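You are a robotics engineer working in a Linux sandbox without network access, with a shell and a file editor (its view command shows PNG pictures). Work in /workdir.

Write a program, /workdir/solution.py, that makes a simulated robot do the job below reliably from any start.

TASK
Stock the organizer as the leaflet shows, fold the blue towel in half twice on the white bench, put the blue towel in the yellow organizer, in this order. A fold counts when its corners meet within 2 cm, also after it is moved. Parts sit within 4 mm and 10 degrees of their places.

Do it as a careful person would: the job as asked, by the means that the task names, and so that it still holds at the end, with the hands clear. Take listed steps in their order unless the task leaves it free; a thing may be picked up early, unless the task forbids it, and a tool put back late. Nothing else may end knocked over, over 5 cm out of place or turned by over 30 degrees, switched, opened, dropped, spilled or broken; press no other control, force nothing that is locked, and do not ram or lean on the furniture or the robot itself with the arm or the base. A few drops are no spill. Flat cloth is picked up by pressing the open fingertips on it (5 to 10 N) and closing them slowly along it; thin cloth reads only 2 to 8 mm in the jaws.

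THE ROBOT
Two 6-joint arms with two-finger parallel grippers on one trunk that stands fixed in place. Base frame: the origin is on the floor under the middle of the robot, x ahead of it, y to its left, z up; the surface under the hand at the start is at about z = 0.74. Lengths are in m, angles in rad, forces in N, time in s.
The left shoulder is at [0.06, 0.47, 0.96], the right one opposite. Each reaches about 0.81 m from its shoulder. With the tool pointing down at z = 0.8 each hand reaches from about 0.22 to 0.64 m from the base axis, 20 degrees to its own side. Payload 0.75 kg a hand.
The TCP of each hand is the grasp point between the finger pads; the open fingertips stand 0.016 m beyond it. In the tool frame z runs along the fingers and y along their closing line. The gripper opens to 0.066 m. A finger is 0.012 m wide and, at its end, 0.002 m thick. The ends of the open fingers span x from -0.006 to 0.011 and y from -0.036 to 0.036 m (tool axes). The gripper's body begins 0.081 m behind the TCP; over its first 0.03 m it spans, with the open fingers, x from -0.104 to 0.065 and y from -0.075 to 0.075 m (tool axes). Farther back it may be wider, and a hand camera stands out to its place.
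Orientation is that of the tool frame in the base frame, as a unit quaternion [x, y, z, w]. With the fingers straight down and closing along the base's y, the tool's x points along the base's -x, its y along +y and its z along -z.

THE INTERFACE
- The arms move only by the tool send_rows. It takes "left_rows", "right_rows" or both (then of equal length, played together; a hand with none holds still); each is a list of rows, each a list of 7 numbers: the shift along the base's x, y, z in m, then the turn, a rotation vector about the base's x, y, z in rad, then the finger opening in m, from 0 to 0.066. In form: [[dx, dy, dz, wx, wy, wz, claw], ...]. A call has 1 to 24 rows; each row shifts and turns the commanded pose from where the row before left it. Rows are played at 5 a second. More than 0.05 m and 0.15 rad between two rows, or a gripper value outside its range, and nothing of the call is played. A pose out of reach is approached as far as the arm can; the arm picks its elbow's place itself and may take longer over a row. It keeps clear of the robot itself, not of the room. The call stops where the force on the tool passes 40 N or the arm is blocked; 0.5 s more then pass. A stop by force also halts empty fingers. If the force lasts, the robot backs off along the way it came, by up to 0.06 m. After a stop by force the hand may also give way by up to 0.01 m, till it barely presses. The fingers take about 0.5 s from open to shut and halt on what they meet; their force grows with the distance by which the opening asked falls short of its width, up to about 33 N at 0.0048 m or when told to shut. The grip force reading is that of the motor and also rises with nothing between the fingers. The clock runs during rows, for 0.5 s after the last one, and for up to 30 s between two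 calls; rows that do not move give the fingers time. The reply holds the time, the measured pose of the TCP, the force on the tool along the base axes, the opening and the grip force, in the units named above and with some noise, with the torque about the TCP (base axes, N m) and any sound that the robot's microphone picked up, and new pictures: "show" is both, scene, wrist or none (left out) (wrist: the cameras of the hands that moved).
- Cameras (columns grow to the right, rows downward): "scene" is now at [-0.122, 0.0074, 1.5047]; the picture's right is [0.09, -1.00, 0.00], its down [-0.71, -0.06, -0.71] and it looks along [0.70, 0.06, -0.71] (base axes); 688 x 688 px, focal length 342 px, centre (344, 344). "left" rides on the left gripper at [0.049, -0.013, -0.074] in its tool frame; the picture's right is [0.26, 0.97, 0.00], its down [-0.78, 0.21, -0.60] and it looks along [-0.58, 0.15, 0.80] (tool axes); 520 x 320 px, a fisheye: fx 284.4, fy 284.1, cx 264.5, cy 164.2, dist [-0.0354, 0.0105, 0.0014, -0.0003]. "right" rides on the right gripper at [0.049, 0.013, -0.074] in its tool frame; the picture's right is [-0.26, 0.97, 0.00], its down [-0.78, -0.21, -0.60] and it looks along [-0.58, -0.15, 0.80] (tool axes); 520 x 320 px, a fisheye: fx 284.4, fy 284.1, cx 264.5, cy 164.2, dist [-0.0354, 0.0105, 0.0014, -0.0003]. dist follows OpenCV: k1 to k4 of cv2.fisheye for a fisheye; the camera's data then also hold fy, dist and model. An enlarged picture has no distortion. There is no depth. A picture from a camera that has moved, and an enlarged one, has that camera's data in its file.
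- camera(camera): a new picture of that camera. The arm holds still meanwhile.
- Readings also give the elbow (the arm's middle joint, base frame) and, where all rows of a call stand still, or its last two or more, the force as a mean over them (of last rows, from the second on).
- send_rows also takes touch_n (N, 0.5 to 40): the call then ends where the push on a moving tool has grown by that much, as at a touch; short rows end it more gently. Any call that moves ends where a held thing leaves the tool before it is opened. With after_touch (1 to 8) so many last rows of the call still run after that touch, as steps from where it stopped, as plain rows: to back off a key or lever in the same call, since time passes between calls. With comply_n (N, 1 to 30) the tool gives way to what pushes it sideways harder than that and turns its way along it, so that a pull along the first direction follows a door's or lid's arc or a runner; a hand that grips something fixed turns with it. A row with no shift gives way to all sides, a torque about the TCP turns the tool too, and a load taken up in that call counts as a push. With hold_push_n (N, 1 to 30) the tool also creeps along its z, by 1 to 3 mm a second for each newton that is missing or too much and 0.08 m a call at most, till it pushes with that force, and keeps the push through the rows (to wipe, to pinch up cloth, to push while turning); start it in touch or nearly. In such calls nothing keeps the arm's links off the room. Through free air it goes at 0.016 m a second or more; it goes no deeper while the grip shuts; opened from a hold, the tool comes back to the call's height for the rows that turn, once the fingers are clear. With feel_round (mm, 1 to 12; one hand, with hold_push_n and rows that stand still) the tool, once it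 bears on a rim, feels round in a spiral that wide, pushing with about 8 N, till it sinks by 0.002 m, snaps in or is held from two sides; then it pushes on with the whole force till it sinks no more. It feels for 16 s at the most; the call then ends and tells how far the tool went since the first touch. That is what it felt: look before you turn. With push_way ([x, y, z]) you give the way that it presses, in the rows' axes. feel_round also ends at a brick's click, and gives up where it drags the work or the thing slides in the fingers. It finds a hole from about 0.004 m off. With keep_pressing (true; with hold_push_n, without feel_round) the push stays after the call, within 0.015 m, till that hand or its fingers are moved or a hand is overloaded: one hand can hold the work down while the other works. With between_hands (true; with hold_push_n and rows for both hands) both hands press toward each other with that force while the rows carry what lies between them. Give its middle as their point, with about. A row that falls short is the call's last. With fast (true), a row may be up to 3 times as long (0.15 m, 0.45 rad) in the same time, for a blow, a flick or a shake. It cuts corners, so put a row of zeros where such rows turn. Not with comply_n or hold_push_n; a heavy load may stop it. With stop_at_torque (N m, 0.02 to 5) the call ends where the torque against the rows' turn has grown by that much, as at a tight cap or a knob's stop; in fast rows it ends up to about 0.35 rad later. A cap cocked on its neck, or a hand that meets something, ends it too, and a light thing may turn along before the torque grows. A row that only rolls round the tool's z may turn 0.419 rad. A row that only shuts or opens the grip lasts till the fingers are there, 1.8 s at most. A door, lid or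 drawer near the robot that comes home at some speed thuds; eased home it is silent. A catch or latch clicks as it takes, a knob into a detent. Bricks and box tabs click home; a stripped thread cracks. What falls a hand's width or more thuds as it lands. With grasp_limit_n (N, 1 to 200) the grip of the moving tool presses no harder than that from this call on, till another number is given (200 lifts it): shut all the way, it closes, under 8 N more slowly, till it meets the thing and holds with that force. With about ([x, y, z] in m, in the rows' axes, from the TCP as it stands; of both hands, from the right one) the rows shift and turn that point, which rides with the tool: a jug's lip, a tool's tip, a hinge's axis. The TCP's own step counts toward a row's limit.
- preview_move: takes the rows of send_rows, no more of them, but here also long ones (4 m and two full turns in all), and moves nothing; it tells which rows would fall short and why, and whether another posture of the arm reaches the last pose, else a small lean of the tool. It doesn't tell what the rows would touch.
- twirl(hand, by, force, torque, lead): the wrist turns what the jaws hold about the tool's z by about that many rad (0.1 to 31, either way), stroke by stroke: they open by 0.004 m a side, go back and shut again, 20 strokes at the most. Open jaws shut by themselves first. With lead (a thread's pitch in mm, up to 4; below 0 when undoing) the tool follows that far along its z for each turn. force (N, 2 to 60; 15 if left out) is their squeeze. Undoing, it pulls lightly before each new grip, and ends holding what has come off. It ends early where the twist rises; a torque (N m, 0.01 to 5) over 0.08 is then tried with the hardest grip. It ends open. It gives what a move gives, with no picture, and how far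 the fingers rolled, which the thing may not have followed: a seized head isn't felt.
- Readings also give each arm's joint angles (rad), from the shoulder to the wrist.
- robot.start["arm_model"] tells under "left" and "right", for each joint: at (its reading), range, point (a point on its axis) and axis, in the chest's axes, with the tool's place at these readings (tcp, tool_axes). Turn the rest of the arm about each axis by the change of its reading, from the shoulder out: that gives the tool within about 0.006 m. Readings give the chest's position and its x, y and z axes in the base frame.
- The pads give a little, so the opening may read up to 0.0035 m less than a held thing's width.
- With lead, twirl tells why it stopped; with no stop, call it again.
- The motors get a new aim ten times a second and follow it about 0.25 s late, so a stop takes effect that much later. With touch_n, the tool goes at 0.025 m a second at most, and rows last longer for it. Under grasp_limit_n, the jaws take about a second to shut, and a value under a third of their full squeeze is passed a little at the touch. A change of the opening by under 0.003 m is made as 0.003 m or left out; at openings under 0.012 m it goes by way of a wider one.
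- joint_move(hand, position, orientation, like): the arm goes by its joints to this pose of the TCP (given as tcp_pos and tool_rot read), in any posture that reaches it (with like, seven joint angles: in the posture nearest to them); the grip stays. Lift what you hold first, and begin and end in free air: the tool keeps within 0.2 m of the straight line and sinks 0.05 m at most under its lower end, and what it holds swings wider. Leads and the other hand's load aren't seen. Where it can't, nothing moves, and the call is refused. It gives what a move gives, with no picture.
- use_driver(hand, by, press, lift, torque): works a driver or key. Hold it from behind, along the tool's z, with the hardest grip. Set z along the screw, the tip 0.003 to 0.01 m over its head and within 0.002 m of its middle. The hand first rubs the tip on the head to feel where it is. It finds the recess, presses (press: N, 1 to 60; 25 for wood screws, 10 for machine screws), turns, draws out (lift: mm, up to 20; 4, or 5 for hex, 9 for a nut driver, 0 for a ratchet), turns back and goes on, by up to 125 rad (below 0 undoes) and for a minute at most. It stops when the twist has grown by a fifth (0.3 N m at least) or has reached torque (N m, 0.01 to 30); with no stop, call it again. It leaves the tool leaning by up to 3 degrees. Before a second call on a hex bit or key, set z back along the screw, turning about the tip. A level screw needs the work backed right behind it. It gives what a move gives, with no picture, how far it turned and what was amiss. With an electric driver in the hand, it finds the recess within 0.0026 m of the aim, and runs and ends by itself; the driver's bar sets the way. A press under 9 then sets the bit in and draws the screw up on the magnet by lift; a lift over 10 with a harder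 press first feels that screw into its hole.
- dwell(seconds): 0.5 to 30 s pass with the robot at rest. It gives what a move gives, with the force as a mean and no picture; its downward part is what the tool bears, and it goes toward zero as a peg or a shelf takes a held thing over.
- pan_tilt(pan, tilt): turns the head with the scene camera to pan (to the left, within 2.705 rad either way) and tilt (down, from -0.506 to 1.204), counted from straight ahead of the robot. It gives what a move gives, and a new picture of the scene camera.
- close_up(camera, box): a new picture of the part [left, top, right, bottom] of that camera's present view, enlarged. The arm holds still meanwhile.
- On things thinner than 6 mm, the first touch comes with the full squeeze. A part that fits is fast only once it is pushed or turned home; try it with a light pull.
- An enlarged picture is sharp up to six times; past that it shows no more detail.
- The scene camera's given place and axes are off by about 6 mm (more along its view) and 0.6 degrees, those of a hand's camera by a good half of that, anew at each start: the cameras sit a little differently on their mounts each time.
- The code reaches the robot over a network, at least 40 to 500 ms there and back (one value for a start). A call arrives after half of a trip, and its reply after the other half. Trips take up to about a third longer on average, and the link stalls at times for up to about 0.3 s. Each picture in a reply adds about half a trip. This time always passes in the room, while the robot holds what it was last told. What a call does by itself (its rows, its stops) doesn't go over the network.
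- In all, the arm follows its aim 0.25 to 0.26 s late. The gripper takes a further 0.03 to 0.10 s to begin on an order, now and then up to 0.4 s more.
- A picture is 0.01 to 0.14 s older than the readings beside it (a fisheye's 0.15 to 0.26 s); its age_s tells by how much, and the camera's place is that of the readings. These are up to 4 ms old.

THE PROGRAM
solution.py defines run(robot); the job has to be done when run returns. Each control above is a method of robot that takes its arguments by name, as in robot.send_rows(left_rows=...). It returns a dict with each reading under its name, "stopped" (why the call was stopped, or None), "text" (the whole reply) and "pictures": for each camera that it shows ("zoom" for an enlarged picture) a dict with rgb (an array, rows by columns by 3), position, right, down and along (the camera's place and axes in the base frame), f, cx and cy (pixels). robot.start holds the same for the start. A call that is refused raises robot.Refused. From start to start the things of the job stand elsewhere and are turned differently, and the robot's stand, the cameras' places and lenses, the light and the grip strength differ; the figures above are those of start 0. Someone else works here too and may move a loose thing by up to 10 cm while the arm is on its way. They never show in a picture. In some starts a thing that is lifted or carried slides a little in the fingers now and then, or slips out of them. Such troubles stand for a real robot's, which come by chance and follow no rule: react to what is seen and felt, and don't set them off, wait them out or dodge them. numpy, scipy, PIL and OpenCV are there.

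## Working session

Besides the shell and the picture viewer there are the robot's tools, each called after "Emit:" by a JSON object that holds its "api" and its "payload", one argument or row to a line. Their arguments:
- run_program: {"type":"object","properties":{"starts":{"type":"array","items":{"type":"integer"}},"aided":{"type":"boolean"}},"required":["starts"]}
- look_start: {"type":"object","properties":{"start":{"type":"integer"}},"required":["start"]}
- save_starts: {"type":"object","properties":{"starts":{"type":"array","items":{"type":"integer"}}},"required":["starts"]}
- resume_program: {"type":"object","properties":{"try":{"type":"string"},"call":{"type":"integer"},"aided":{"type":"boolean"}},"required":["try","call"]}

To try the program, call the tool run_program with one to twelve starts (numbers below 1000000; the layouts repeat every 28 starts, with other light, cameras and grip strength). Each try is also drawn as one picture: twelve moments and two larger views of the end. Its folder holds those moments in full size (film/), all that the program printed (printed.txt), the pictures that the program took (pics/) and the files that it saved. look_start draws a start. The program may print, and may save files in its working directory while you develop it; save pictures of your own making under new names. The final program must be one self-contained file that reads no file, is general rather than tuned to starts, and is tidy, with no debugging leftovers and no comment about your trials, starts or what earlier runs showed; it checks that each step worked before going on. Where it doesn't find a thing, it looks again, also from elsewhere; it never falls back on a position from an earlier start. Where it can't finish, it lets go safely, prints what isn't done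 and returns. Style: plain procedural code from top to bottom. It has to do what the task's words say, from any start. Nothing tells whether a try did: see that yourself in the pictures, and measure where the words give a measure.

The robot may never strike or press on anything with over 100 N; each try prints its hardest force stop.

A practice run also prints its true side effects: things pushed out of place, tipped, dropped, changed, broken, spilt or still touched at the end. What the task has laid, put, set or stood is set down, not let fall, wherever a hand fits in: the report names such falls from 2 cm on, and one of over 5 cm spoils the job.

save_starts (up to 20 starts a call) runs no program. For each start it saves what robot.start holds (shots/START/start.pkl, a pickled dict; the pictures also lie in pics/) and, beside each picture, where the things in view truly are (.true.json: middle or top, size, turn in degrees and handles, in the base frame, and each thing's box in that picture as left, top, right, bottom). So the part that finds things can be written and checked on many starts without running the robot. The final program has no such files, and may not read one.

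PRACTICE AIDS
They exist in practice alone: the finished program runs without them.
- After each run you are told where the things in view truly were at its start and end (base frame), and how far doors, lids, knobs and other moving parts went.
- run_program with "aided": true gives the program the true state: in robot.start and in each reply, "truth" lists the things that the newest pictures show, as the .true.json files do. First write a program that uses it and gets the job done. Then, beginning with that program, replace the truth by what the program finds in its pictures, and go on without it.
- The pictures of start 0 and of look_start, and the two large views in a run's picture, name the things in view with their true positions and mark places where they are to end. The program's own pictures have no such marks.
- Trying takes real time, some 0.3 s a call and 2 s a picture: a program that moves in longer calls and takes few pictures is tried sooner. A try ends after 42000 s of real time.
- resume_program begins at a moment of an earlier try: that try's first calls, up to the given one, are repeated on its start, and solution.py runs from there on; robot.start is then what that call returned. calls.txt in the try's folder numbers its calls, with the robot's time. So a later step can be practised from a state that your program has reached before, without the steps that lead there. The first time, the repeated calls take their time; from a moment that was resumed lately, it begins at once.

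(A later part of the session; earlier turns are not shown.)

```bash
cd /workdir; sed -n 300,570p dev/p5_towel.py; cat dev/x_dev.py dev/x_towel.py dev/x_resume.py dev/e12.py
```

```text
def within_reach(hand, points):
    return (0.2 < norm(points - SHOULDER[hand][:2])) & (norm(points - SHOULDER[hand][:2]) < 0.655)


def trail(body, way, lengths):
    """A flat thing is dragged by a point, its middle lying at body from there. Returns its turn and its travel."""
    arm = 1.2 * norm(body)
    before = wrap(bearing(-body) - way)
    after = 2 * np.arctan(np.tan(before / 2) * np.exp(-lengths / arm))
    return after - before, lengths + arm * np.log(np.cos(before / 2) ** 2 / np.cos(after / 2) ** 2)


def possible_drags(hand, hull, centre, corner):
    """For each drag by this corner that the room allows: its end, the towel's turn and the towel's travel."""
    point, lengths, drags = corner['point'], np.arange(0.04, 0.5, 0.025), []
    least = min(room_at(hull).min() - 0.02, 0.0)
    for way in bearing(point - centre) + np.radians(np.arange(-90, 91, 10)):
        turns, travels = trail(centre - point, way, lengths)
        ends = point + lengths[:, None] * heading(way)
        hulls = ends[:, None] + (hull - point) @ np.swapaxes(rot_z(turns), 1, 2)[:, :2, :2]
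        fine = (room_at(hulls).min(1) > least) & (room_at(ends) > 0.035) & within_reach(hand, ends) & (organizer_gap(ends) > 0.055)
        for k in range(np.argmin(np.r_[fine, False])):
            drags.append({'hand': hand, 'corner': corner, 'end': ends[k], 'turn': turns[k], 'travel': travels[k],
                          'way': way, 'hull': hulls[k], 'body': centre - point})
    return drags


def carried(drag, points):
    return drag['end'] + (points - drag['corner']['point']) @ rot_z(drag['turn'])[:2, :2].T


def plan_drag(outline, history):
    """The drag that pulls out the most cloth or brings a corner to the right hand, also counting the next one. Or None."""
    hull = cv2.approxPolyDP(cv2.convexHull(outline.astype(np.float32)), 0.006, True)[:, 0].astype(float)
    centre, corners = centre_of(outline), outline_corners(outline)
    for corner in corners:
        out = unit(corner['point'] - centre)
        corner['short'] = max(norm(SIDES) - np.ptp(hull @ out), 0)
        corner['fresh'] = 1 / (1 + 3 * sum(weight * max(out @ way, 0) ** 4 for way, weight in history))

    def gain(drag):
        corner, right = drag['corner'], SHOULDER['right'][:2]
        spread = min(drag['travel'], 1.6 * corner['short'] + 0.02, 0.28)
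        handed = ramp(norm(drag['end'] - right), 0.68, 0.6) - ramp(norm(corner['point'] - right), 0.68, 0.6)
        return corner['quality'] * corner['fresh'] * (spread + 0.25 * max(handed, 0)) * (1 - 0.25 * abs(drag['turn']))

    best = (0, None)
    for corner in corners:
        hand = next((hand for hand in ARM if can_take(hand, corner, 0)), None)
        drags = sorted(possible_drags(hand, hull, centre, corner) if hand else [], key=lambda drag: -gain(drag))
        for drag in drags[:6] + drags[6::12]:
            later = [0]
            for other in corners:
                moved = dict(other, point=carried(drag, other['point']))
                if other is not corner and other['quality'] > 0.25 and within_reach('left', moved['point']) and room_at(moved['point']) > 0.01:
                    later += map(gain, possible_drags('left', drag['hull'], carried(drag, centre), moved))
            score = gain(drag) + 0.3 * max(later) + 0.1 * min(room_at(drag['hull']).min(), 0)
            if score > best[0]:
                best = (score, drag)
    return best[1]


def drag_towel(robot, drag):
    hand, corner = drag['hand'], drag['corner']
    if not take_corner(robot, hand, corner, drag['turn']):
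        return False
    start, way = tips(hand)[:2], []
    length = norm(drag['end'] - start)
    for gone in np.linspace(0, length, 8)[1:]:
        way.append([*(start + gone * unit(drag['end'] - start)), CLOTH + min(0.014, 0.004 + 0.2 * (length - gone)),
                    ARM[hand]['yaw'] + trail(drag['body'], drag['way'], gone)[0]])
    if lead_cloth(robot, {hand: way}) and ARM[hand]['inner']:
        outward = -ARM[hand]['inner'] * heading(ARM[hand]['yaw'] + np.pi / 2)
        lay_corners(robot, {hand: (tips(hand)[:2], tips(hand)[:2] + 0.015 * outward)}, CLOTH + 0.003)
    else:
        let_go(robot, [hand])
    TOWEL['middle'] = carried(drag, corner['point'] + drag['body'])
    return True


def turn_for(pair):
    return wrap(np.pi / 2 - bearing(pair['left']['point'] - pair['right']['point']))


def best_pair(outline):
    """The two corners, one for each hand, that most likely are the ends of one edge. Returns that likelihood too."""
    corners, best = outline_corners(outline), (0, None)
    for pair in ({'right': right, 'left': left} for right in corners for left in corners if left is not right):
        edge, turn = bearing(pair['left']['point'] - pair['right']['point']), turn_for(pair)
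        angles = np.array([wrap(edge - bearing(pair['right']['inward'])), wrap(bearing(pair['left']['inward']) - edge - np.pi)])
        square = np.exp(-np.sum(((angles * np.sign(angles.sum()) - np.pi / 4) / 0.55) ** 2))
        score = (np.sqrt(pair['left']['quality'] * pair['right']['quality']) * (0.25 + 0.75 * square) * (1 - 0.1 * abs(turn))
                 * ramp(edge_length(pair), 0.18, 0.27) * ramp(edge_length(pair), 0.36, 0.34))
        if score > best[0] and abs(turn) < 1.9 and all(can_take(hand, pair[hand], turn) for hand in ARM):
            best = (score, pair)
    return best


def lead_edge(robot, stations, width, step=0.03):
    """Carries the edge held by both hands through stations (x, z over the bench), square to the robot and so wide."""
    edge, middle = tips('left') - tips('right'), fold_corner()[1] + 0.01 + width / 2
    start = np.r_[(tips('left') + tips('right')) / 2, norm(edge), wrap(bearing(edge) - np.pi / 2)]
    goals = np.array([[x, middle, BENCH + z, width, 0] for x, z in stations])
    states = np.vstack([np.linspace(start, goals[0], 7)[1:], goals[1:]])
    return lead_cloth(robot, {hand: [[*(state[:2] + SIDE[hand] * state[3] / 2 * heading(state[4] + np.pi / 2)), state[2],
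                                      ARM[hand]['yaw'] + state[4] - start[4]] for state in states] for hand in ARM}, step)


def fold_corner():
    """Where the towel's near right corner is to lie for folding."""
    return np.array([max(TOP['edges'][0] + 0.035, 0.27), max(organizer_corners()[:, 1].max() + 0.05, -0.015)])


def hang_and_lay(robot, width, length):
    """Lifts the held edge till the towel hangs free and lays its lower half down. Returns the corners that lie, or None."""
    x, y = fold_corner()
    lead_cloth(robot, {hand: [[*tips(hand)[:2], BENCH + 0.07, ARM[hand]['yaw']]] for hand in ARM})
    if not lead_edge(robot, [(x + 0.02, length + 0.04)], width, 0.04):
        return None
    robot.dwell(seconds=1)
    wide(robot, 'curtain')  #dev
    ahead, stations = 0.18, [(x - 0.025, length + 0.01), (x + 0.03, length - 0.03), (x + 0.115, length - 0.09)]
    for _ in range(3):
        if not lead_edge(robot, stations + [(x + ahead, length - 0.155)], width):
            return None
        camera = scene_zoom(robot, np.array([x + 0.06, y + 0.16, CLOTH]), 0.23)
        outline = towel_outline(camera)
        if outline is None:
            return None
        lying = near_corners(outline)
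        short = x - min(corner['point'][0] for corner in lying.values())
        dump(camera, 'half'); log('   lying', *[(mm(c['point']), '%.0f' % np.degrees(c['angle']), mm(c['straight']), nearest_true(at(c['point'], CLOTH))) for c in lying.values()], mm(edge_length(lying)))
        if short < 0.012 or x + ahead > 0.6:
            break
        ahead, stations = min(ahead + short, 0.61 - x), []
    TOWEL['middle'] = np.array([x + 0.12, y + 0.16])
    return lying


def lay_rest(robot):
    """Lays the rest of the towel down behind the part that lies, and lets go."""
    lead_cloth(robot, {hand: [[min(tips(hand)[0] + 0.06, 0.62), tips(hand)[1], BENCH + 0.07, ARM[hand]['yaw']]] for hand in ARM})
    let_go(robot, list(ARM), 0.03)


def spread_towel(robot, pair):
    """Hangs the towel from two corners and lays it down, so that its other two lie flat in front of the robot."""
    if not take_corner(robot, 'right', pair['right'], turn_for(pair)):
        return
    if not take_corner(robot, 'left', pair['left'], turn_for(pair)):
        return let_go(robot, ['right'])
    hang_and_lay(robot, np.clip(norm(tips('left') - tips('right')) - 0.004, 0.24, 0.3), 0.32)
    lay_rest(robot)


# ---------------------------------------------------------------- folding the towel

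def full_edge(pair):
    """Which of the towel's sides lies flat between these corners, or None."""
    side = int(edge_length(pair) > 0.306)
    square = all(abs(corner['angle'] - np.pi / 2) < 0.36 for corner in pair.values())
    return side if square and -0.024 < edge_length(pair) - SIDES[side] < 0.009 else None


def fold_once(robot, pair):
    """Hangs the towel from these corners, lays half of it down and brings them onto the two that lie."""
    width, length = np.roll(SIDES, full_edge(pair))
    inside = {}
    for hand in ('right', 'left'):
        drift = 0.011 * len(inside) * unit(pair['right']['point'] - pair['left']['point'])
        if not nip(robot, hand, pair[hand], turn_for(pair), drift=drift):
            return let_go(robot, list(inside)) if inside else None
        inside[hand] = held_inside(robot, hand, pair[hand])
    held = width - inside['right'][0] - inside['left'][1]
    log('  held width', mm([held, norm(tips('left') - tips('right'))]))
    lying = hang_and_lay(robot, held - 0.006, length)
    if lying is None or abs(edge_length(lying) - width) > 0.03:
        return lay_rest(robot)
    places = {hand: held_place(lying[hand], inside[hand]) for hand in ARM}
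    excess = max(norm(places['left'] - places['right']) - held + 0.002, 0) * unit(places['left'] - places['right'])
    places = {hand: place - SIDE[hand] * excess / 2 for hand, place in places.items()}
    if not lead_cloth(robot, {hand: [[place[0] + x, place[1], BENCH + z, ARM[hand]['yaw']] for x, z in ((0.085, 0.11), (0.02, 0.04))]
                              for hand, place in places.items()}):
        return let_go(robot, list(ARM))
    wide(robot, 'low', 0.76)  #dev
    lay_corners(robot, {hand: (places[hand], places[hand] - (norm(inside[hand]) + 0.001) * lying[hand]['inward']) for hand in ARM}, CLOTH + 0.005)
    TOWEL['middle'] = fold_corner() + [0.08, 0.16]
    return True


def fold_again(robot, outline):
    """Brings the two left corners of the folded towel onto its two right ones."""
    pair = near_corners(outline)
    if not nip(robot, 'left', pair['left'], -np.pi / 2, layers=2):
        return False
    inside, yaw = held_inside(robot, 'left', pair['left']), ARM['left']['yaw']
    place, start = held_place(pair['right'], inside[::-1]), tips('left')[:2]
    way = [[*(start + share * (place - start)), BENCH + height * edge_length(pair), yaw - turned * np.pi / 2]
           for share, height, turned in ((0.2, 0.22, 0.15), (0.5, 0.44, 0.5), (0.8, 0.34, 0.85), (0.94, 0.15, 1))]
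    if not lead_cloth(robot, {'left': way}):
        return let_go(robot, ['left'])
    wide(robot, 'f2', 0.76)  #dev
    lay_corners(robot, {'left': (place, place - (norm(inside) + 0.001) * pair['right']['inward'])}, CLOTH + 0.008)
    TOWEL['middle'] = pair['right']['point'] + 0.08
    return True


def box_of(outline):
    """The sides of the smallest box round an outline, the shorter first, and the share of it that the outline fills."""
    sides = np.sort(cv2.minAreaRect(outline.astype(np.float32))[1])
    return sides, area_of(outline) / sides.prod()


def fold_towel(robot):
    """Opens the heap, folds the towel twice and returns its outline."""
    history, least = [], 0.2
    for _ in range(24):
        outline = look_at_towel(robot)
        pair = near_corners(outline)
        log('LOOK', 'area %.2f' % (area_of(outline) / SIDES.prod()), mm(edge_length(pair)), ['%.0f' % np.degrees(c['angle']) for c in pair.values()], [mm(c['straight']) for c in pair.values()])
        if (full_edge(pair) is not None and area_of(outline) > 0.6 * SIDES.prod() and min(min(c['straight']) for c in pair.values()) > 0.04
                and all(room_at(pair[hand]['point']) > 0.01 and grip_yaw(hand, pair[hand], turn_for(pair)) is not None for hand in ARM)):
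            snap('fold', [(pair['right']['point'], pair['left']['point'])])
            if fold_once(robot, pair):
                outline = look_at_towel(robot)
                snap('F1'); log('FOLD1', true_gaps(), box_of(outline))
                if fold_again(robot, outline):
                    outline = look_at_towel(robot)
                    snap('F2'); log('FOLD2', true_gaps(), box_of(outline))
                    return outline
            continue
        score, pair = best_pair(outline)
        drag = plan_drag(outline, history) if score < least else None
        if drag is not None:
            snap('drag %.2f' % score, [(drag['corner']['point'], drag['end'])])
            turn = drag['turn'] * drag_towel(robot, drag)
            history = [(rot_z(turn)[:2, :2] @ way, 0.6 * weight) for way, weight in history + [(-unit(drag['body']), 1.6)]]
            least *= 0.75
        elif pair is not None:
            snap('pair %.2f' % score, [(pair['right']['point'], pair['left']['point'])])
            spread_towel(robot, pair)
            history, least = [], 0.2
        else:
            break
    raise GiveUp('the towel could not be folded')


# ---------------------------------------------------------------- putting the towel away

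def put_towel_in(robot, outline):
    """Carries the folded towel by its four corners and lays it in the tray, ending beside the shortest nipples."""
    corner, half = near_corners(outline)['right'], norm(SIDES) / 4
    way, tray = heading(ORGANIZER['pose'][2] + 0.75 * np.pi), on_organizer([0.063, 0], 0)[:2]
    turn = wrap(2 * (bearing(way) - bearing(corner['inward']))) / 2
    if not nip(robot, 'right', corner, turn, layers=4):
        return False
    inside, yaw, start = norm(held_inside(robot, 'right', corner)), ARM['right']['yaw'], tips('right')[:2]
    lead_cloth(robot, {'right': [[*(start + 0.03 * corner['inward']), BENCH + 0.08, yaw]]})
    wide(robot, 'lifted', 0.76)  #dev
    lead_cloth(robot, {'right': [[*(start + 0.12 * corner['inward']), BENCH + 0.2, yaw], [*(start + 0.13 * corner['inward']), BENCH + 0.28, yaw]]})
    lead_cloth(robot, {'right': [[*(tray - 0.125 * way), BENCH + z, yaw + turn] for z in (0.28, 2 * half - inside + 0.01)]})
    robot.dwell(seconds=1)
    dump(scene_zoom(robot, at(tray, 0.83), 0.25), 'hang')
    lead_cloth(robot, {'right': [[*(tray + x * way), FLOOR + z - inside / 2, yaw + turn] for x, z in ((-0.07, 0.18), (0.0, 0.125), (0.06, 0.06))]}, 0.02)
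    lay_corners(robot, {'right': (tray + (half - inside) * way, tray + (half + 0.001) * way)}, FLOOR + 0.009)
    TOWEL['middle'] = tray
    return True

import pickle, os, time, json
LOG=[]; TRUTH={}
_note=note
def note(reply):
    if reply.get('truth'):
        for t in reply['truth']:
            if 'nipple' not in t['name'] and 'centre' in t: TRUTH[t['name']]=t
        TRUTH['all']=reply['truth']
    if 'time' in reply: TRUTH['time']=reply['time']
    return _note(reply)
def log(*a):
    with open('log.txt','a') as f: print('%.0f'%TRUTH.get('time',0),*a,file=f)
np.set_printoptions(precision=4,suppress=True,linewidth=200)
def start_no(): return int(os.getcwd().split('start')[-1].split('_')[0])
def cached_calibrate(robot):
    note(robot.start); fn='/workdir/cache/cal%d.pkl'%start_no()
    if os.path.exists(fn):
        follow(robot, {hand: line(hand, tcp(hand), parked(hand), 0.045) for hand in ARM})
        pic = note(robot.pan_tilt(pan=0.08, tilt=0.85))['pictures']['scene']
        A,S,V=pickle.load(open(fn,'rb')); SCENE.update(S); SCENE['picture']=pic
        for h in ARM: ARM[h]['error']=A[h]['error']; ARM[h]['fingers']=A[h]['fingers']
        return V
    t0=time.time(); V=calibrate(robot); log('cal',time.time()-t0,[len(V[h]) for h in V],SCENE['error'],[ARM[h]['error'] for h in ARM])
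    pickle.dump((ARM,SCENE,V),open(fn,'wb')); pickle.dump(TRUTH,open(fn.replace('cal','truth'),'wb'))
    follow(robot, {hand: line(hand, tcp(hand), (tcp(hand)[0]+[0,0,0.1],tool(0)), 0.045) for hand in ARM})
    follow(robot, {hand: line(hand, tcp(hand), parked(hand), 0.045) for hand in ARM})
    return V
def corners(): return np.array(TRUTH['blue towel']['own_corners'])

_send=send
def send(robot,commands,grips,**o):
    r=_send(robot,commands,grips,**o)
    if r['stopped']: log('  STOP',r['stopped'][:90])
    return r
SHOT=[0]
def truth_box():
    o=TRUTH['yellow organizer']; a=np.radians(o['yaw']+90)
    return {'middle':np.array(o['centre'][:2]),'yaw':a}
KEPT=[0]
def keep(tag,hand,view,nipple,held=None):
    cam={k:v for k,v in view.items() if k not in('colour','classes')}
    pickle.dump(dict(tag=tag,hand=hand,cam=cam,mount=ARM[hand]['camera']|{'rgb':None},pose=tcp(hand),width=ARM[hand]['width'],k=NIPPLES.index(nipple) if False else [n is nipple for n in NIPPLES].index(True),held=held,nipples=[dict(n) for n in NIPPLES],org=ORGANIZER['pose'],white=dict(WHITE),truth=TRUTH.get('all')),open('k%03d_%s.pkl'%(KEPT[0],tag),'wb')); KEPT[0]+=1
def log_truth():
    out=[]
    for n in NIPPLES:
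        T=[t for t in TRUTH.get('all',[]) if t['name'].startswith(n['kind']) and abs(t['size'][2]-n['length'])<0.003]
        out.append(n['state'][:2]+(':%d/%d'%(1e3*norm(np.array(T[0]['centre'])-n['middle']),T[0]['tilt']) if T and n['middle'] is not None else ''))
    log('TRUTH',*out)
def begin(robot):
    V = cached_calibrate(robot)
    for h in ARM: ARM[h]['camera'] = mounted(hand_view(robot, h), tcp(h))
    WHITE.update(scene=white_of(SCENE['bench']), left=white_of(V['left']), right=white_of(V['right']))
    find_bench([read_view(c, 'scene') for c in SCENE['bench']])
    H = cv2.dilate(ARM['right']['fingers'].astype(np.uint8), np.ones((5, 5)))
    return [read_view(c, 'right', H) for c in V['right']]
def keep_views(views):
    pickle.dump(dict(views=[{k:v for k,v in w.items() if k not in('colour','classes')}|{'seen':w['colour'][...,3]>0.5} for w in views],nipples=[dict(n) for n in NIPPLES],org=ORGANIZER['pose'],white=dict(WHITE),top=dict(TOP),truth=TRUTH.get('all')),open('s%03d.pkl'%KEPT[0],'wb'))
def experiment(robot): pass
LIMIT=[1e9]
_follow=follow
def follow(robot,paths,grip=None,**o):
    if TRUTH.get('time',0)>LIMIT[0]: LIMIT[0]=1e9; raise GiveUp('time limit')
    return _follow(robot,paths,grip,**o)

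def mm(v, d=0): return ((np.asarray(v) * 1e3).round(d) if d else (np.asarray(v) * 1e3).round().astype(int)).ravel().tolist()
OFFS = []
def tc(): return corners() + (at(np.median(OFFS, 0), 0) if OFFS else 0)
def learn_offset(outline):
    C = outline_corners(outline)
    for p in corners():
        c = min(C, key=lambda c: norm(c['point'] - p[:2]))
        if p[2] < 0.7425 and abs(c['angle'] - 1.57) < 0.3 and norm(c['point'] - p[:2]) < 0.018: OFFS.append(c['point'] - 0.001 * c['inward'] - p[:2])
def nearest_true(p):
    if 'blue towel' not in TRUTH: return ''
    k = np.argmin(norm(tc() - p)); return 'c%d%s' % (k, str(mm(tc()[k] - p)).replace(' ', ''))
def true_gaps():
    if 'blue towel' not in TRUTH: return ''
    T = tc(); return ' '.join('%d-%d%s' % (j, i, str(mm(T[j] - T[i])).replace(' ', '')) for i in range(4) for j in range(4) if (T[i][2], i) < (T[j][2], j) and norm(T[i] - T[j]) < 0.07)
def snap(tag,arrows=(),mid=(0.52,0.2),half=0.33):
    cam=TOWEL['camera']; g=level_grid(mid,half,0.001,0.743); im=sample(cam,g)[::-1,::-1,::-1].copy()
    px=lambda q:(int((mid[1]+half-q[1])*1e3),int((mid[0]+half-q[0])*1e3)); T=TRUTH.get('blue towel')
    for k,p in enumerate(tc() if T else []):
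        u=px(on_level(cam['pos'],unit(p-cam['pos']),0.743))
        cv2.circle(im,u,3,(0,0,255),1); cv2.putText(im,'%d:%d'%(k,round((p[2]-0.74)*1e3)),(u[0]+5,u[1]),0,0.7,(0,0,255),2)
    for a,b in arrows: cv2.arrowedLine(im,px(a),px(b),(0,160,0),2,tipLength=0.08)
    cv2.putText(im,'s%d.%d %s'%(start_no(),SHOT[0],tag),(5,36),0,1.2,(0,100,0),3)
    cv2.imwrite('top%02d.png'%SHOT[0],im); dump(cam,tag,'top%02d.pkl'%SHOT[0]); SHOT[0]+=1
    log('TOP',SHOT[0]-1,tag,T and T['lies_open'],T and mm(tc()))
def dump(cam,tag,fn=None,**more):
    if fn is None: fn='w%03d_%s.pkl'%(KEPT[0],tag); KEPT[0]+=1
    T=TRUTH.get('blue towel')
    pickle.dump(dict(more,cam=cam,tag=tag,truth=T,tc=T and tc(),top=dict(TOP,towel=None),org=dict(ORGANIZER),leaf=dict(LEAFLET),pose={h:tcp(h) for h in ARM},tips={h:tips(h) for h in ARM if 'tip' in ARM[h]}),open(fn,'wb'))
def wide(robot, tag, z=0.9):
    cam = scene_zoom(robot, at(fold_corner() + [0.07, 0.16], z), 0.25); dump(cam, tag); log('  ', tag, mm(tc()) if 'blue towel' in TRUTH else '', [ARM[h]['width'] for h in ARM], true_gaps())

def resumed(robot, dumpfile):
    note(robot.start); note(robot.dwell(seconds=0.5))
    A,S,V=pickle.load(open('/workdir/cache/cal%d.pkl'%start_no(),'rb')); SCENE.update(S)
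    for h in ARM: ARM[h]['error']=A[h]['error']; ARM[h]['fingers']=A[h]['fingers']; ARM[h]['grip']=min(ARM[h]['width'],OPEN)
    SCENE['picture']=note(robot.camera(camera='scene'))['pictures']['scene']
    D=pickle.load(open('/workdir/runs/'+dumpfile,'rb')); TOP.update(D['top']); ORGANIZER.update(D['org']); LEAFLET.update(D['leaf'])
    WHITE.update(scene=white_of(SCENE['bench']), left=white_of(V['left']), right=white_of(V['right']))
    OFFS.append((D['tc'][0]-np.array(D['truth']['own_corners'])[0])[:2]); TOWEL['middle']=D['tc'].mean(0)[:2]
def peek(robot, tag, hands=(), half=0.2, at_=None):
    p = np.mean([tcp(h)[0] for h in hands], 0) - [0, 0, 0.03] if at_ is None else at_
    dump(scene_zoom(robot, p, half), tag + '_s')
    for h in hands: dump(hand_view(robot, h), tag + '_' + h[0])
    log('  ', tag, mm(tc()) if 'blue towel' in TRUTH else '', [ARM[h]['width'] for h in hands], true_gaps())

def run(robot):
    begin(robot); LIMIT[0] = TRUTH['time'] + 300
    try:
        look_over_bench(robot); home = ORGANIZER['pose']
        back = make_room(robot)
        outline = fold_towel(robot)
        if put_towel_in(robot, outline):
            outline = look_at_towel(robot); snap('T', mid=(0.52, -0.15)); log('PUT', true_gaps(), box_of(outline), mm(in_organizer(centre_of(outline))))
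            log('BACK', slide_back(robot, back), mm(ORGANIZER['pose'] - home), true_gaps())
    except GiveUp as e: log('GIVEUP', e)
```

```bash
cd /workdir; cat dev/p4_slide.py; cat dev/mock.py dev/t18.py; python3 dev/tops.py 026 150 12 2>&1 | tail -2; cat dev/tops.py
```

```text
# ---------------------------------------------------------------- making room on the bench

ASIDE = {'left': (np.array([0.3, 0.6, 0.93]), tool(0.3)), 'right': (np.array([0.27, -0.47, 0.97]), tool(0.3))}
EASY_REACH = 0.56            # a more stretched arm reads its own friction as a high force
SPIN = 0.028                 # pushed this far (m) beside its centre of mass, the organizer turns by 1 rad per m


def cross(a, b):
    return a[..., 0] * b[..., 1] - a[..., 1] * b[..., 0]


def low_tip(axes):
    """The lowest point of the fingertips, in the tool's axes."""
    return np.stack(np.broadcast_arrays(0.002 + 0.006 * np.clip(-axes[..., 2, 0] / 0.1, -1, 1), 0, TIP), -1)


def strain(hand, positions, axes):
    return np.maximum(norm(positions - HAND * axes[..., 2] - SHOULDER[hand]) - EASY_REACH, 0)


def stand_aside(robot):
    """Takes the empty hands out of the scene camera's view of the bench's middle."""
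    for _ in range(2):
        paths = {}
        for hand in ARM:
            position, axes = tcp(hand)
            if norm(position - ASIDE[hand][0]) > 0.04 and 'tip' not in ARM[hand]:
                clear = position + max(0.92 - position[2], 0) * (UP - 0.5 * axes[:, 2] * [1, 1, 0]), axes
                paths[hand] = line(hand, (position, axes), clear, 0.048) + line(hand, clear, ASIDE[hand], 0.048)
        if paths:
            follow(robot, paths)


def leaflet_gap(points):
    behind, aside = np.moveaxis((points[..., :2] - LEAFLET['pose'][:2]) @ rot_z(LEAFLET['pose'][2])[:2, :2], -1, 0)
    return np.maximum(-behind, np.abs(aside) - 0.21)


def organizer_corners(poses=None):
    return on_organizer(HALF_ORGANIZER * [[1, 1], [-1, -1], [1, -1], [-1, 1]], BENCH, poses)[..., :2]


def organizer_weight():
    """The organizer's centre of mass, in its own axes."""
    seated = in_state('seated')
    masses = np.array([0.5] + [140 * nipple['radius'] * nipple['length'] for nipple in seated])
    return masses @ ([(-0.035, 0)] + [nipple['place'] for nipple in seated]) / masses.sum()


def possible_pushes():
    """Pushes with the open fingertips on each side of the organizer. Yields their poses and the organizer's along them."""
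    weight, gone = organizer_weight(), np.arange(0, 0.42, 0.003)
    for side in np.arange(4) * np.pi / 2:
        normal, across = heading(side), heading(side + np.pi / 2)
        half = HALF_ORGANIZER @ np.abs(across) - 0.042
        for place in np.r_[np.linspace(-half, half, 9), weight @ across + np.array([-0.012, 0, 0.012])]:
            yaws = ORGANIZER['pose'][2] + gone * (weight @ across - place) / SPIN
            centres = on_organizer(weight, 0)[:2] + 0.003 * (np.cumsum(heading(yaws + side), 1).T - heading(yaws[0] + side))
            poses = np.column_stack([centres - rot_z(yaws)[:, :2, :2] @ weight, yaws])
            touches = on_organizer(place * across - HALF_ORGANIZER * normal, BENCH + 0.006, poses)
            steps = np.unique(np.searchsorted(np.cumsum(norm(np.diff(touches, axis=0))), np.arange(0, 0.4, 0.014))[:-1])
            for lean in (0.5, 0.8):
                axes = tool(yaws[steps] + side, lean)
                yield touches[steps] - np.einsum('nij,nj->ni', axes, low_tip(axes)), axes, poses[steps]


def best_push(cost):
    """The hand and the path of the push that lowers a cost of the organizer's pose the most, or None."""
    corners, heights = organizer_corners(), widened(height_map(), 0.004)
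    room = min(leaflet_gap(corners).min() - 0.005, 0.015), min(bench_margin(corners).min() - 0.003, -0.03)
    best = (cost(ORGANIZER['pose'][None])[0] - 0.012, None)
    for positions, axes, poses in possible_pushes():
        corners, start = organizer_corners(poses), positions[0] - 0.022 * unit(axes[0, :, 2] * [1, 1, 0])
        doubt = 0.025 * np.abs(poses[:, 2] - poses[0, 2])
        free = (leaflet_gap(corners).min(1) > room[0] + doubt) & (bench_margin(corners).min(1) > room[1] + doubt)
        crowded = max(sunk(heights, gripper_points(OPEN), start, axes[0]), 0)
        for hand in ARM:
            fine = np.cumprod(free & reaches(hand, positions, axes) & reaches(hand, start, axes[0])) > 0
            costs = cost(poses) + doubt + 0.3 * (strain(hand, positions, axes) + crowded) + 10 * ~fine
            if costs.min() < best[0] and leaflet_gap(start - 0.15 * axes[0, :, 2]) > 0.06:
                best = (costs.min(), (hand, [(start, axes[0])] + list(zip(positions, axes))[:np.argmin(costs) + 1], poses[np.argmin(costs)]))
    return best[1]


def find_organizer_again(robot, near):
    stand_aside(robot)
    for half in (0.3, 0.45):
        pose = find_organizer(scene_look(robot, near, half))
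        if pose is not None:
            return place_organizer(pose)
    raise GiveUp('the organizer is not to be seen')


def slide_organizer(robot, cost, enough, tries):
    """Pushes the organizer till the cost of its pose is low enough. Returns the poses that it was pushed from."""
    left_behind = []
    for _ in range(tries):
        push = best_push(cost) if cost(ORGANIZER['pose'][None])[0] > enough else None
        if push is None:
            break
        hand, path, expected = push
        if travel(robot, hand, path[0], height_map(), grip=OPEN):
            left_behind.append(ORGANIZER['pose'])
            follow(robot, {hand: path[1:]})
            log('  pushed', hand, mm(tcp(hand)[0] - path[0][0]), mm(tcp(hand)[0] - path[-1][0]), ARM[hand]['force'])
            position, axes = tcp(hand)
            move(robot, hand, position - 0.025 * axes[:, 2], axes)
        before = ORGANIZER['pose']  #dev
        find_organizer_again(robot, (ORGANIZER['pose'][:2] + expected[:2]) / 2)
        log('  slid', mm(ORGANIZER['pose'] - before), 'of', mm(expected - before), 'now', ORGANIZER['pose'], 'left', mm(organizer_corners()[:, 1].max()))
    return left_behind


def make_room(robot):
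    """Slides the organizer to the right, so that both hands reach the free part of the bench. Returns the way back."""
    def cost(poses):
        in_the_way = np.maximum(organizer_corners(poses)[..., 1].max(1) + 0.09, 0)
        return in_the_way * (1 + np.abs(wrap(4 * poses[:, 2])) / 3)

    return slide_organizer(robot, cost, 0.05, 5)[::-1]


def slide_back(robot, way_back):
    """Slides the organizer back through these poses. Tells whether it ends near the last."""
    for goal in way_back:
        def cost(poses):
            return norm(poses[:, :2] - goal[:2]) + 0.12 * np.abs(wrap(poses[:, 2] - goal[2]))

        slide_organizer(robot, cost, 0.03, 4 if goal is way_back[-1] else 1)
    return not way_back or cost(ORGANIZER['pose'][None])[0] < 0.05
# mock.py start : dry-runs solution.py with a kinematic robot and stored pictures (catches python errors / row limits)
import sys,os,pickle,json,runpy,copy,glob,numpy as np,cv2
from scipy.spatial.transform import Rotation as Rot
s=int(sys.argv[1]); S=pickle.load(open(f'/workdir/shots/{s}/start.pkl','rb'))
S['truth']=json.load(open(f'/workdir/shots/{s}/pics/000_scene.true.json'))['things']+[{'name':'yellow organizer','top':[0.5,0,0.744],'yaw':-90}]
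class Refused(Exception): pass
class Robot:
    Refused=Refused
    def __init__(s):
        s.start=S; s.t=0; s.n=0; s.pics=0
        s.P={h:[np.array(S[h+'_tcp_pos']),Rot.from_quat(S[h+'_tool_rot']),0.066] for h in('left','right')}
    def reply(s,show=()):
        s.n+=1
        if s.n>3000: raise SystemExit('too many calls')
        r={k:v for k,v in S.items() if k!='pictures'}; r.update(time=s.t,stopped=None,text='',pictures={})
        for h,(p,R,g) in s.P.items(): r.update({h+'_tcp_pos':list(p),h+'_tool_rot':list(R.as_quat()),h+'_grip_width':max(g,float(os.environ.get('W',0.002)))})
        for c in show:
            P=dict(S['pictures'][c]); s.pics+=1
            if c!='scene':
                M=s.P[c][1]*Rot.from_quat(S[c+'_tool_rot']).inv()
                P['position']=s.P[c][0]+M.apply(np.array(P['position'])-S[c+'_tcp_pos'])
                for k in('right','down','along'): P[k]=M.apply(np.array(P[k]))
            r['pictures'][c]=P
        return r
    def send_rows(s,left_rows=None,right_rows=None,show=None,fast=False,**kw):
        bad=set(kw)-{'touch_n','hold_push_n','feel_round','grasp_limit_n','comply_n','push_way','after_touch','about','keep_pressing'}; assert not bad,bad
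        json.dumps([left_rows,right_rows,kw]); hs=[]
        for h,rows in(('left',left_rows),('right',right_rows)):
            if rows is None: continue
            assert 1<=len(rows)<=24; hs.append(h); k=3 if fast else 1
            for r in rows:
                assert np.linalg.norm(r[:3])<=0.05*k and np.linalg.norm(r[3:6])<=0.15*k and 0<=r[6]<=0.066,r
                s.P[h]=[s.P[h][0]+r[:3],Rot.from_rotvec(r[3:6])*s.P[h][1],r[6]]
            n=len(rows)
        s.t+=0.2*n+0.8
        return s.reply({None:[],'none':[],'wrist':hs,'scene':['scene'],'both':hs+['scene']}[show])
    def pan_tilt(s,pan,tilt): return s.reply(['scene'])
    def camera(s,camera): return s.reply([camera])
    def preview_move(s,**k): return {"text":"ok"}
    def dwell(s,seconds): s.t+=seconds; return s.reply()
    def close_up(s,camera,box):
        P=s.reply([camera])['pictures'][camera]; l,t,r,b=box; assert r>l>=0 and b>t>=0,box
        N=688 if camera=='scene' else 520; k=N/max(r-l,b-t)
        P['rgb']=cv2.resize(P['rgb'][t:b,l:r],None,fx=k,fy=k,interpolation=cv2.INTER_CUBIC); P.update(f=P['f']*k,cx=(P['cx']-l)*k,cy=(P['cy']-t)*k); P.pop('dist',None); P.pop('fy',None)
        return {'pictures':{'zoom':P},'stopped':None,'text':'','truth':S['truth']}
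d=f'/tmp/mock/999_start{s}'; os.system(f'rm -rf {d}; mkdir -p {d}'); os.chdir(d)
R=Robot(); runpy.run_path('/workdir/solution.py')['run'](R); print('mock ok: calls',R.n,'sim s',round(R.t),'pics',R.pics)

_run = run
def rect(x0, y0, x1, y1):
    P = np.array([(x0, y0), (x1, y0), (x1, y1), (x0, y1)])
    return np.vstack([np.linspace(a, b, int(norm(a - b) / 0.002), endpoint=False) for a, b in zip(P, np.roll(P, -1, 0))])
def run(robot):
    global look_at_towel, towel_outline
    D = pickle.load(open('/workdir/runs/026_start0/top02.pkl', 'rb'))
    TOP.update(D['top']); outs = [towel_outline(D["cam"]), rect(0.32, 0.0, 0.49, 0.3)] * (os.environ.get('V') == '2') + [rect(0.32, 0.0, 0.49, 0.3), rect(0.33, 0.03, 0.63, 0.19)] + [rect(0.33, 0.02, 0.48, 0.18)]*3
    def look_at_towel(robot):
        stand_aside(robot); TOWEL['camera'] = D['cam']; return outs.pop(0)
    towel_outline = lambda cam: outs.pop(0)
    _run(robot)
import sys,glob,cv2,numpy as np
# tops.py run size [maxcols] [pattern]
run,size=sys.argv[1],int(sys.argv[2]); mc=int(sys.argv[3]) if len(sys.argv)>3 else 99; pat=sys.argv[4] if len(sys.argv)>4 else 'top*.png'
rows=[]
for d in sorted(glob.glob(f'runs/{run}*')):
    ims=[cv2.resize(cv2.imread(f),(size,size),interpolation=cv2.INTER_AREA) for f in sorted(glob.glob(d+'/'+pat))]
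    rows+=[ims[i:i+mc] for i in range(0,len(ims),mc)]
n=max(map(len,rows))
cv2.imwrite('view/a.png',np.vstack([np.hstack(r+[r[0]*0]*(n-len(r))) for r in rows]))
```

```bash
cd /workdir; python3 - <<'E'
import glob,cv2,numpy as np
ims=[]
for s in (0,1,2,3,4,6,7,8,9,13,21,23):
    fs=sorted(glob.glob(f'runs/026_start{s}/top*.png'))[:7]
    row=[cv2.resize(cv2.imread(f),(200,200),interpolation=cv2.INTER_AREA) for f in fs[:5]]
    row+=[row[0]*0]*(5-len(row)); ims.append(np.hstack(row))
cv2.imwrite('view/a.png',np.vstack([np.hstack(ims[i:i+2]) for i in range(0,12,2)]))
E
for s in 1 2 7 8 9; do echo == $s; grep -n "TOP\|FOLD" runs/026_start$s/log.txt | cut -c1-70; done; head -3 runs/026_start1/calls.txt | cut -c1-200
```

```text
== 1
4:25 TOP 0 drag 0.00 0.29 [464, 282, 741, 407, 212, 771, 477, 216, 769
11:58 TOP 1 pair 0.31 0.57 [465, 272, 742, 322, 153, 741, 397, -22, 74
21:102 TOP 2 fold 0.64 [305, 250, 741, 340, -38, 741, 462, -9, 743, 50
38:151 TOP 3 F1 0.52 [256, 253, 752, 295, -27, 743, 291, -46, 741, 254
39:151 FOLD1 1-2[4,19,2] 0-3[2,6,10] (array([0.1728, 0.3036]), np.floa
41:158   STOP stopped in row 3 (left hand): the force on the tool pass
49:179 TOP 4 F2 0.29 [286, -60, 772, 299, -67, 741, 311, -81, 741, 285
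50:179 FOLD2 0-1[-13,7,31] 2-1[12,-14,0] 3-1[-14,20,9] 0-2[-25,21,31] 
53:187   STOP stopped in row 4 (right hand): the held thing left the t
60:213 TOP 5 T 0.27 [399, -161, 759, 428, -167, 759, 526, -328, 745, 5
64:232   STOP stopped in row 16 (left hand): the arm was blocked (arm 
== 2
1:21   STOP stopped in row 14 (left hand): the force on the tool passe
5:26 TOP 0 pair 0.23 0.38 [484, 171, 741, 501, 91, 774, 524, 53, 747, 
10:44 TOP 1 pair 0.22 0.38 [484, 172, 741, 510, 96, 767, 524, 54, 743,
21:87 TOP 2 fold 0.96 [269, 262, 746, 288, -29, 741, 612, -13, 761, 60
38:143 TOP 3 F1 0.5 [254, 281, 744, 260, 1, 743, 255, -12, 741, 262, 2
39:143 FOLD1 1-2[5,13,2] 0-3[-8,0,3] (array([0.176 , 0.3016]), np.floa
48:173 TOP 4 F2 0.26 [227, -40, 741, 241, 9, 742, 235, -5, 741, 253, -
49:173 FOLD2 1-0[14,49,1] 2-0[8,35,0] 3-0[26,11,16] 3-1[12,-38,15] 1-2
== 7
5:45   STOP stopped in row 3 (left hand): the force on the tool passed
11:63 TOP 0 drag 0.00 0.28 [508, 411, 741, 472, 345, 779, 486, 354, 76
18:92 TOP 1 pair 0.58 0.65 [475, 301, 744, 316, 205, 741, 352, 48, 744
24:110   STOP stopped in row 5 (left hand): the force on the tool pass
27:120 TOP 2 pair 0.45 0.65 [475, 301, 744, 316, 207, 741, 343, 42, 74
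33:143   STOP stopped in row 8 (left hand): the force on the tool pass
34:144   STOP stopped in row 1 (left hand): the force on the tool pass
39:162 TOP 3 pair 0.42 0.55 [352, 238, 744, 423, 68, 745, 537, 21, 748
50:208 TOP 4 fold 0.95 [651, 279, 741, 664, 41, 741, 336, -25, 741, 31
67:251 TOP 5 F1 0.51 [336, 320, 742, 316, 26, 741, 308, 33, 754, 344, 
68:251 FOLD1 3-0[8,3,8] 2-1[-8,7,13] (array([0.1753, 0.3015]), np.floa
77:280 TOP 6 F2 0.26 [310, 23, 773, 326, -1, 741, 315, 1, 741, 310, -3
78:280 FOLD2 0-1[-16,24,32] 2-1[-11,2,0] 3-1[-16,-2,1] 0-2[-5,22,32] 3
== 8
4:28 TOP 0 drag 0.00 0.34 [522, 352, 741, 517, 285, 771, 614, 260, 741
11:71 TOP 1 pair 0.47 0.51 [529, 281, 741, 424, 225, 767, 420, -41, 75
22:117 TOP 2 fold 0.93 [290, 280, 745, 278, -10, 741, 611, -25, 742, 5
39:165 TOP 3 F1 0.52 [316, 288, 754, 305, 9, 743, 296, -10, 741, 317, 
40:165 FOLD1 1-2[9,19,2] 0-3[-1,4,5] (array([0.1718, 0.304 ]), np.floa
49:192 TOP 4 F2 0.27 [278, -30, 745, 298, 19, 742, 290, -1, 741, 297, 
50:192 FOLD2 3-0[19,21,3] 0-1[-20,-49,3] 3-1[-1,-28,6] 0-2[-12,-29,4] 
62:242 TOP 5 T 0.3 [454, -143, 745, 584, -201, 751, 544, -73, 743, 529
64:247   STOP stopped in row 15 (right hand): the force on the tool pa
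66:256   STOP stopped in row 15 (right hand): the force on the tool pa
68:266   STOP stopped in row 15 (right hand): the force on the tool pa
70:275   STOP stopped in row 15 (right hand): the force on the tool pa
== 9
4:30 TOP 0 drag 0.00 0.3 [589, 345, 741, 563, 264, 757, 693, 238, 741,
11:67 TOP 1 pair 0.66 0.55 [428, 65, 741, 403, -55, 749, 673, 125, 741
21:113 TOP 2 pair 0.54 0.68 [452, -6, 742, 631, -10, 749, 658, 313, 74
31:158 TOP 3 pair 0.36 0.52 [541, -24, 741, 606, -66, 741, 474, 218, 7
41:209 TOP 4 pair 0.98 0.65 [580, -38, 745, 490, -44, 741, 484, 294, 7
51:259 TOP 5 drag 0.07 0.66 [490, -32, 741, 585, -23, 743, 606, 289, 7
58:287 TOP 6 drag 0.00 0.74 [480, 242, 741, 524, 181, 743, 816, 321, 7
1 3.7 s send_rows
2 5.0 s pan_tilt
3 5.3 s camera
```

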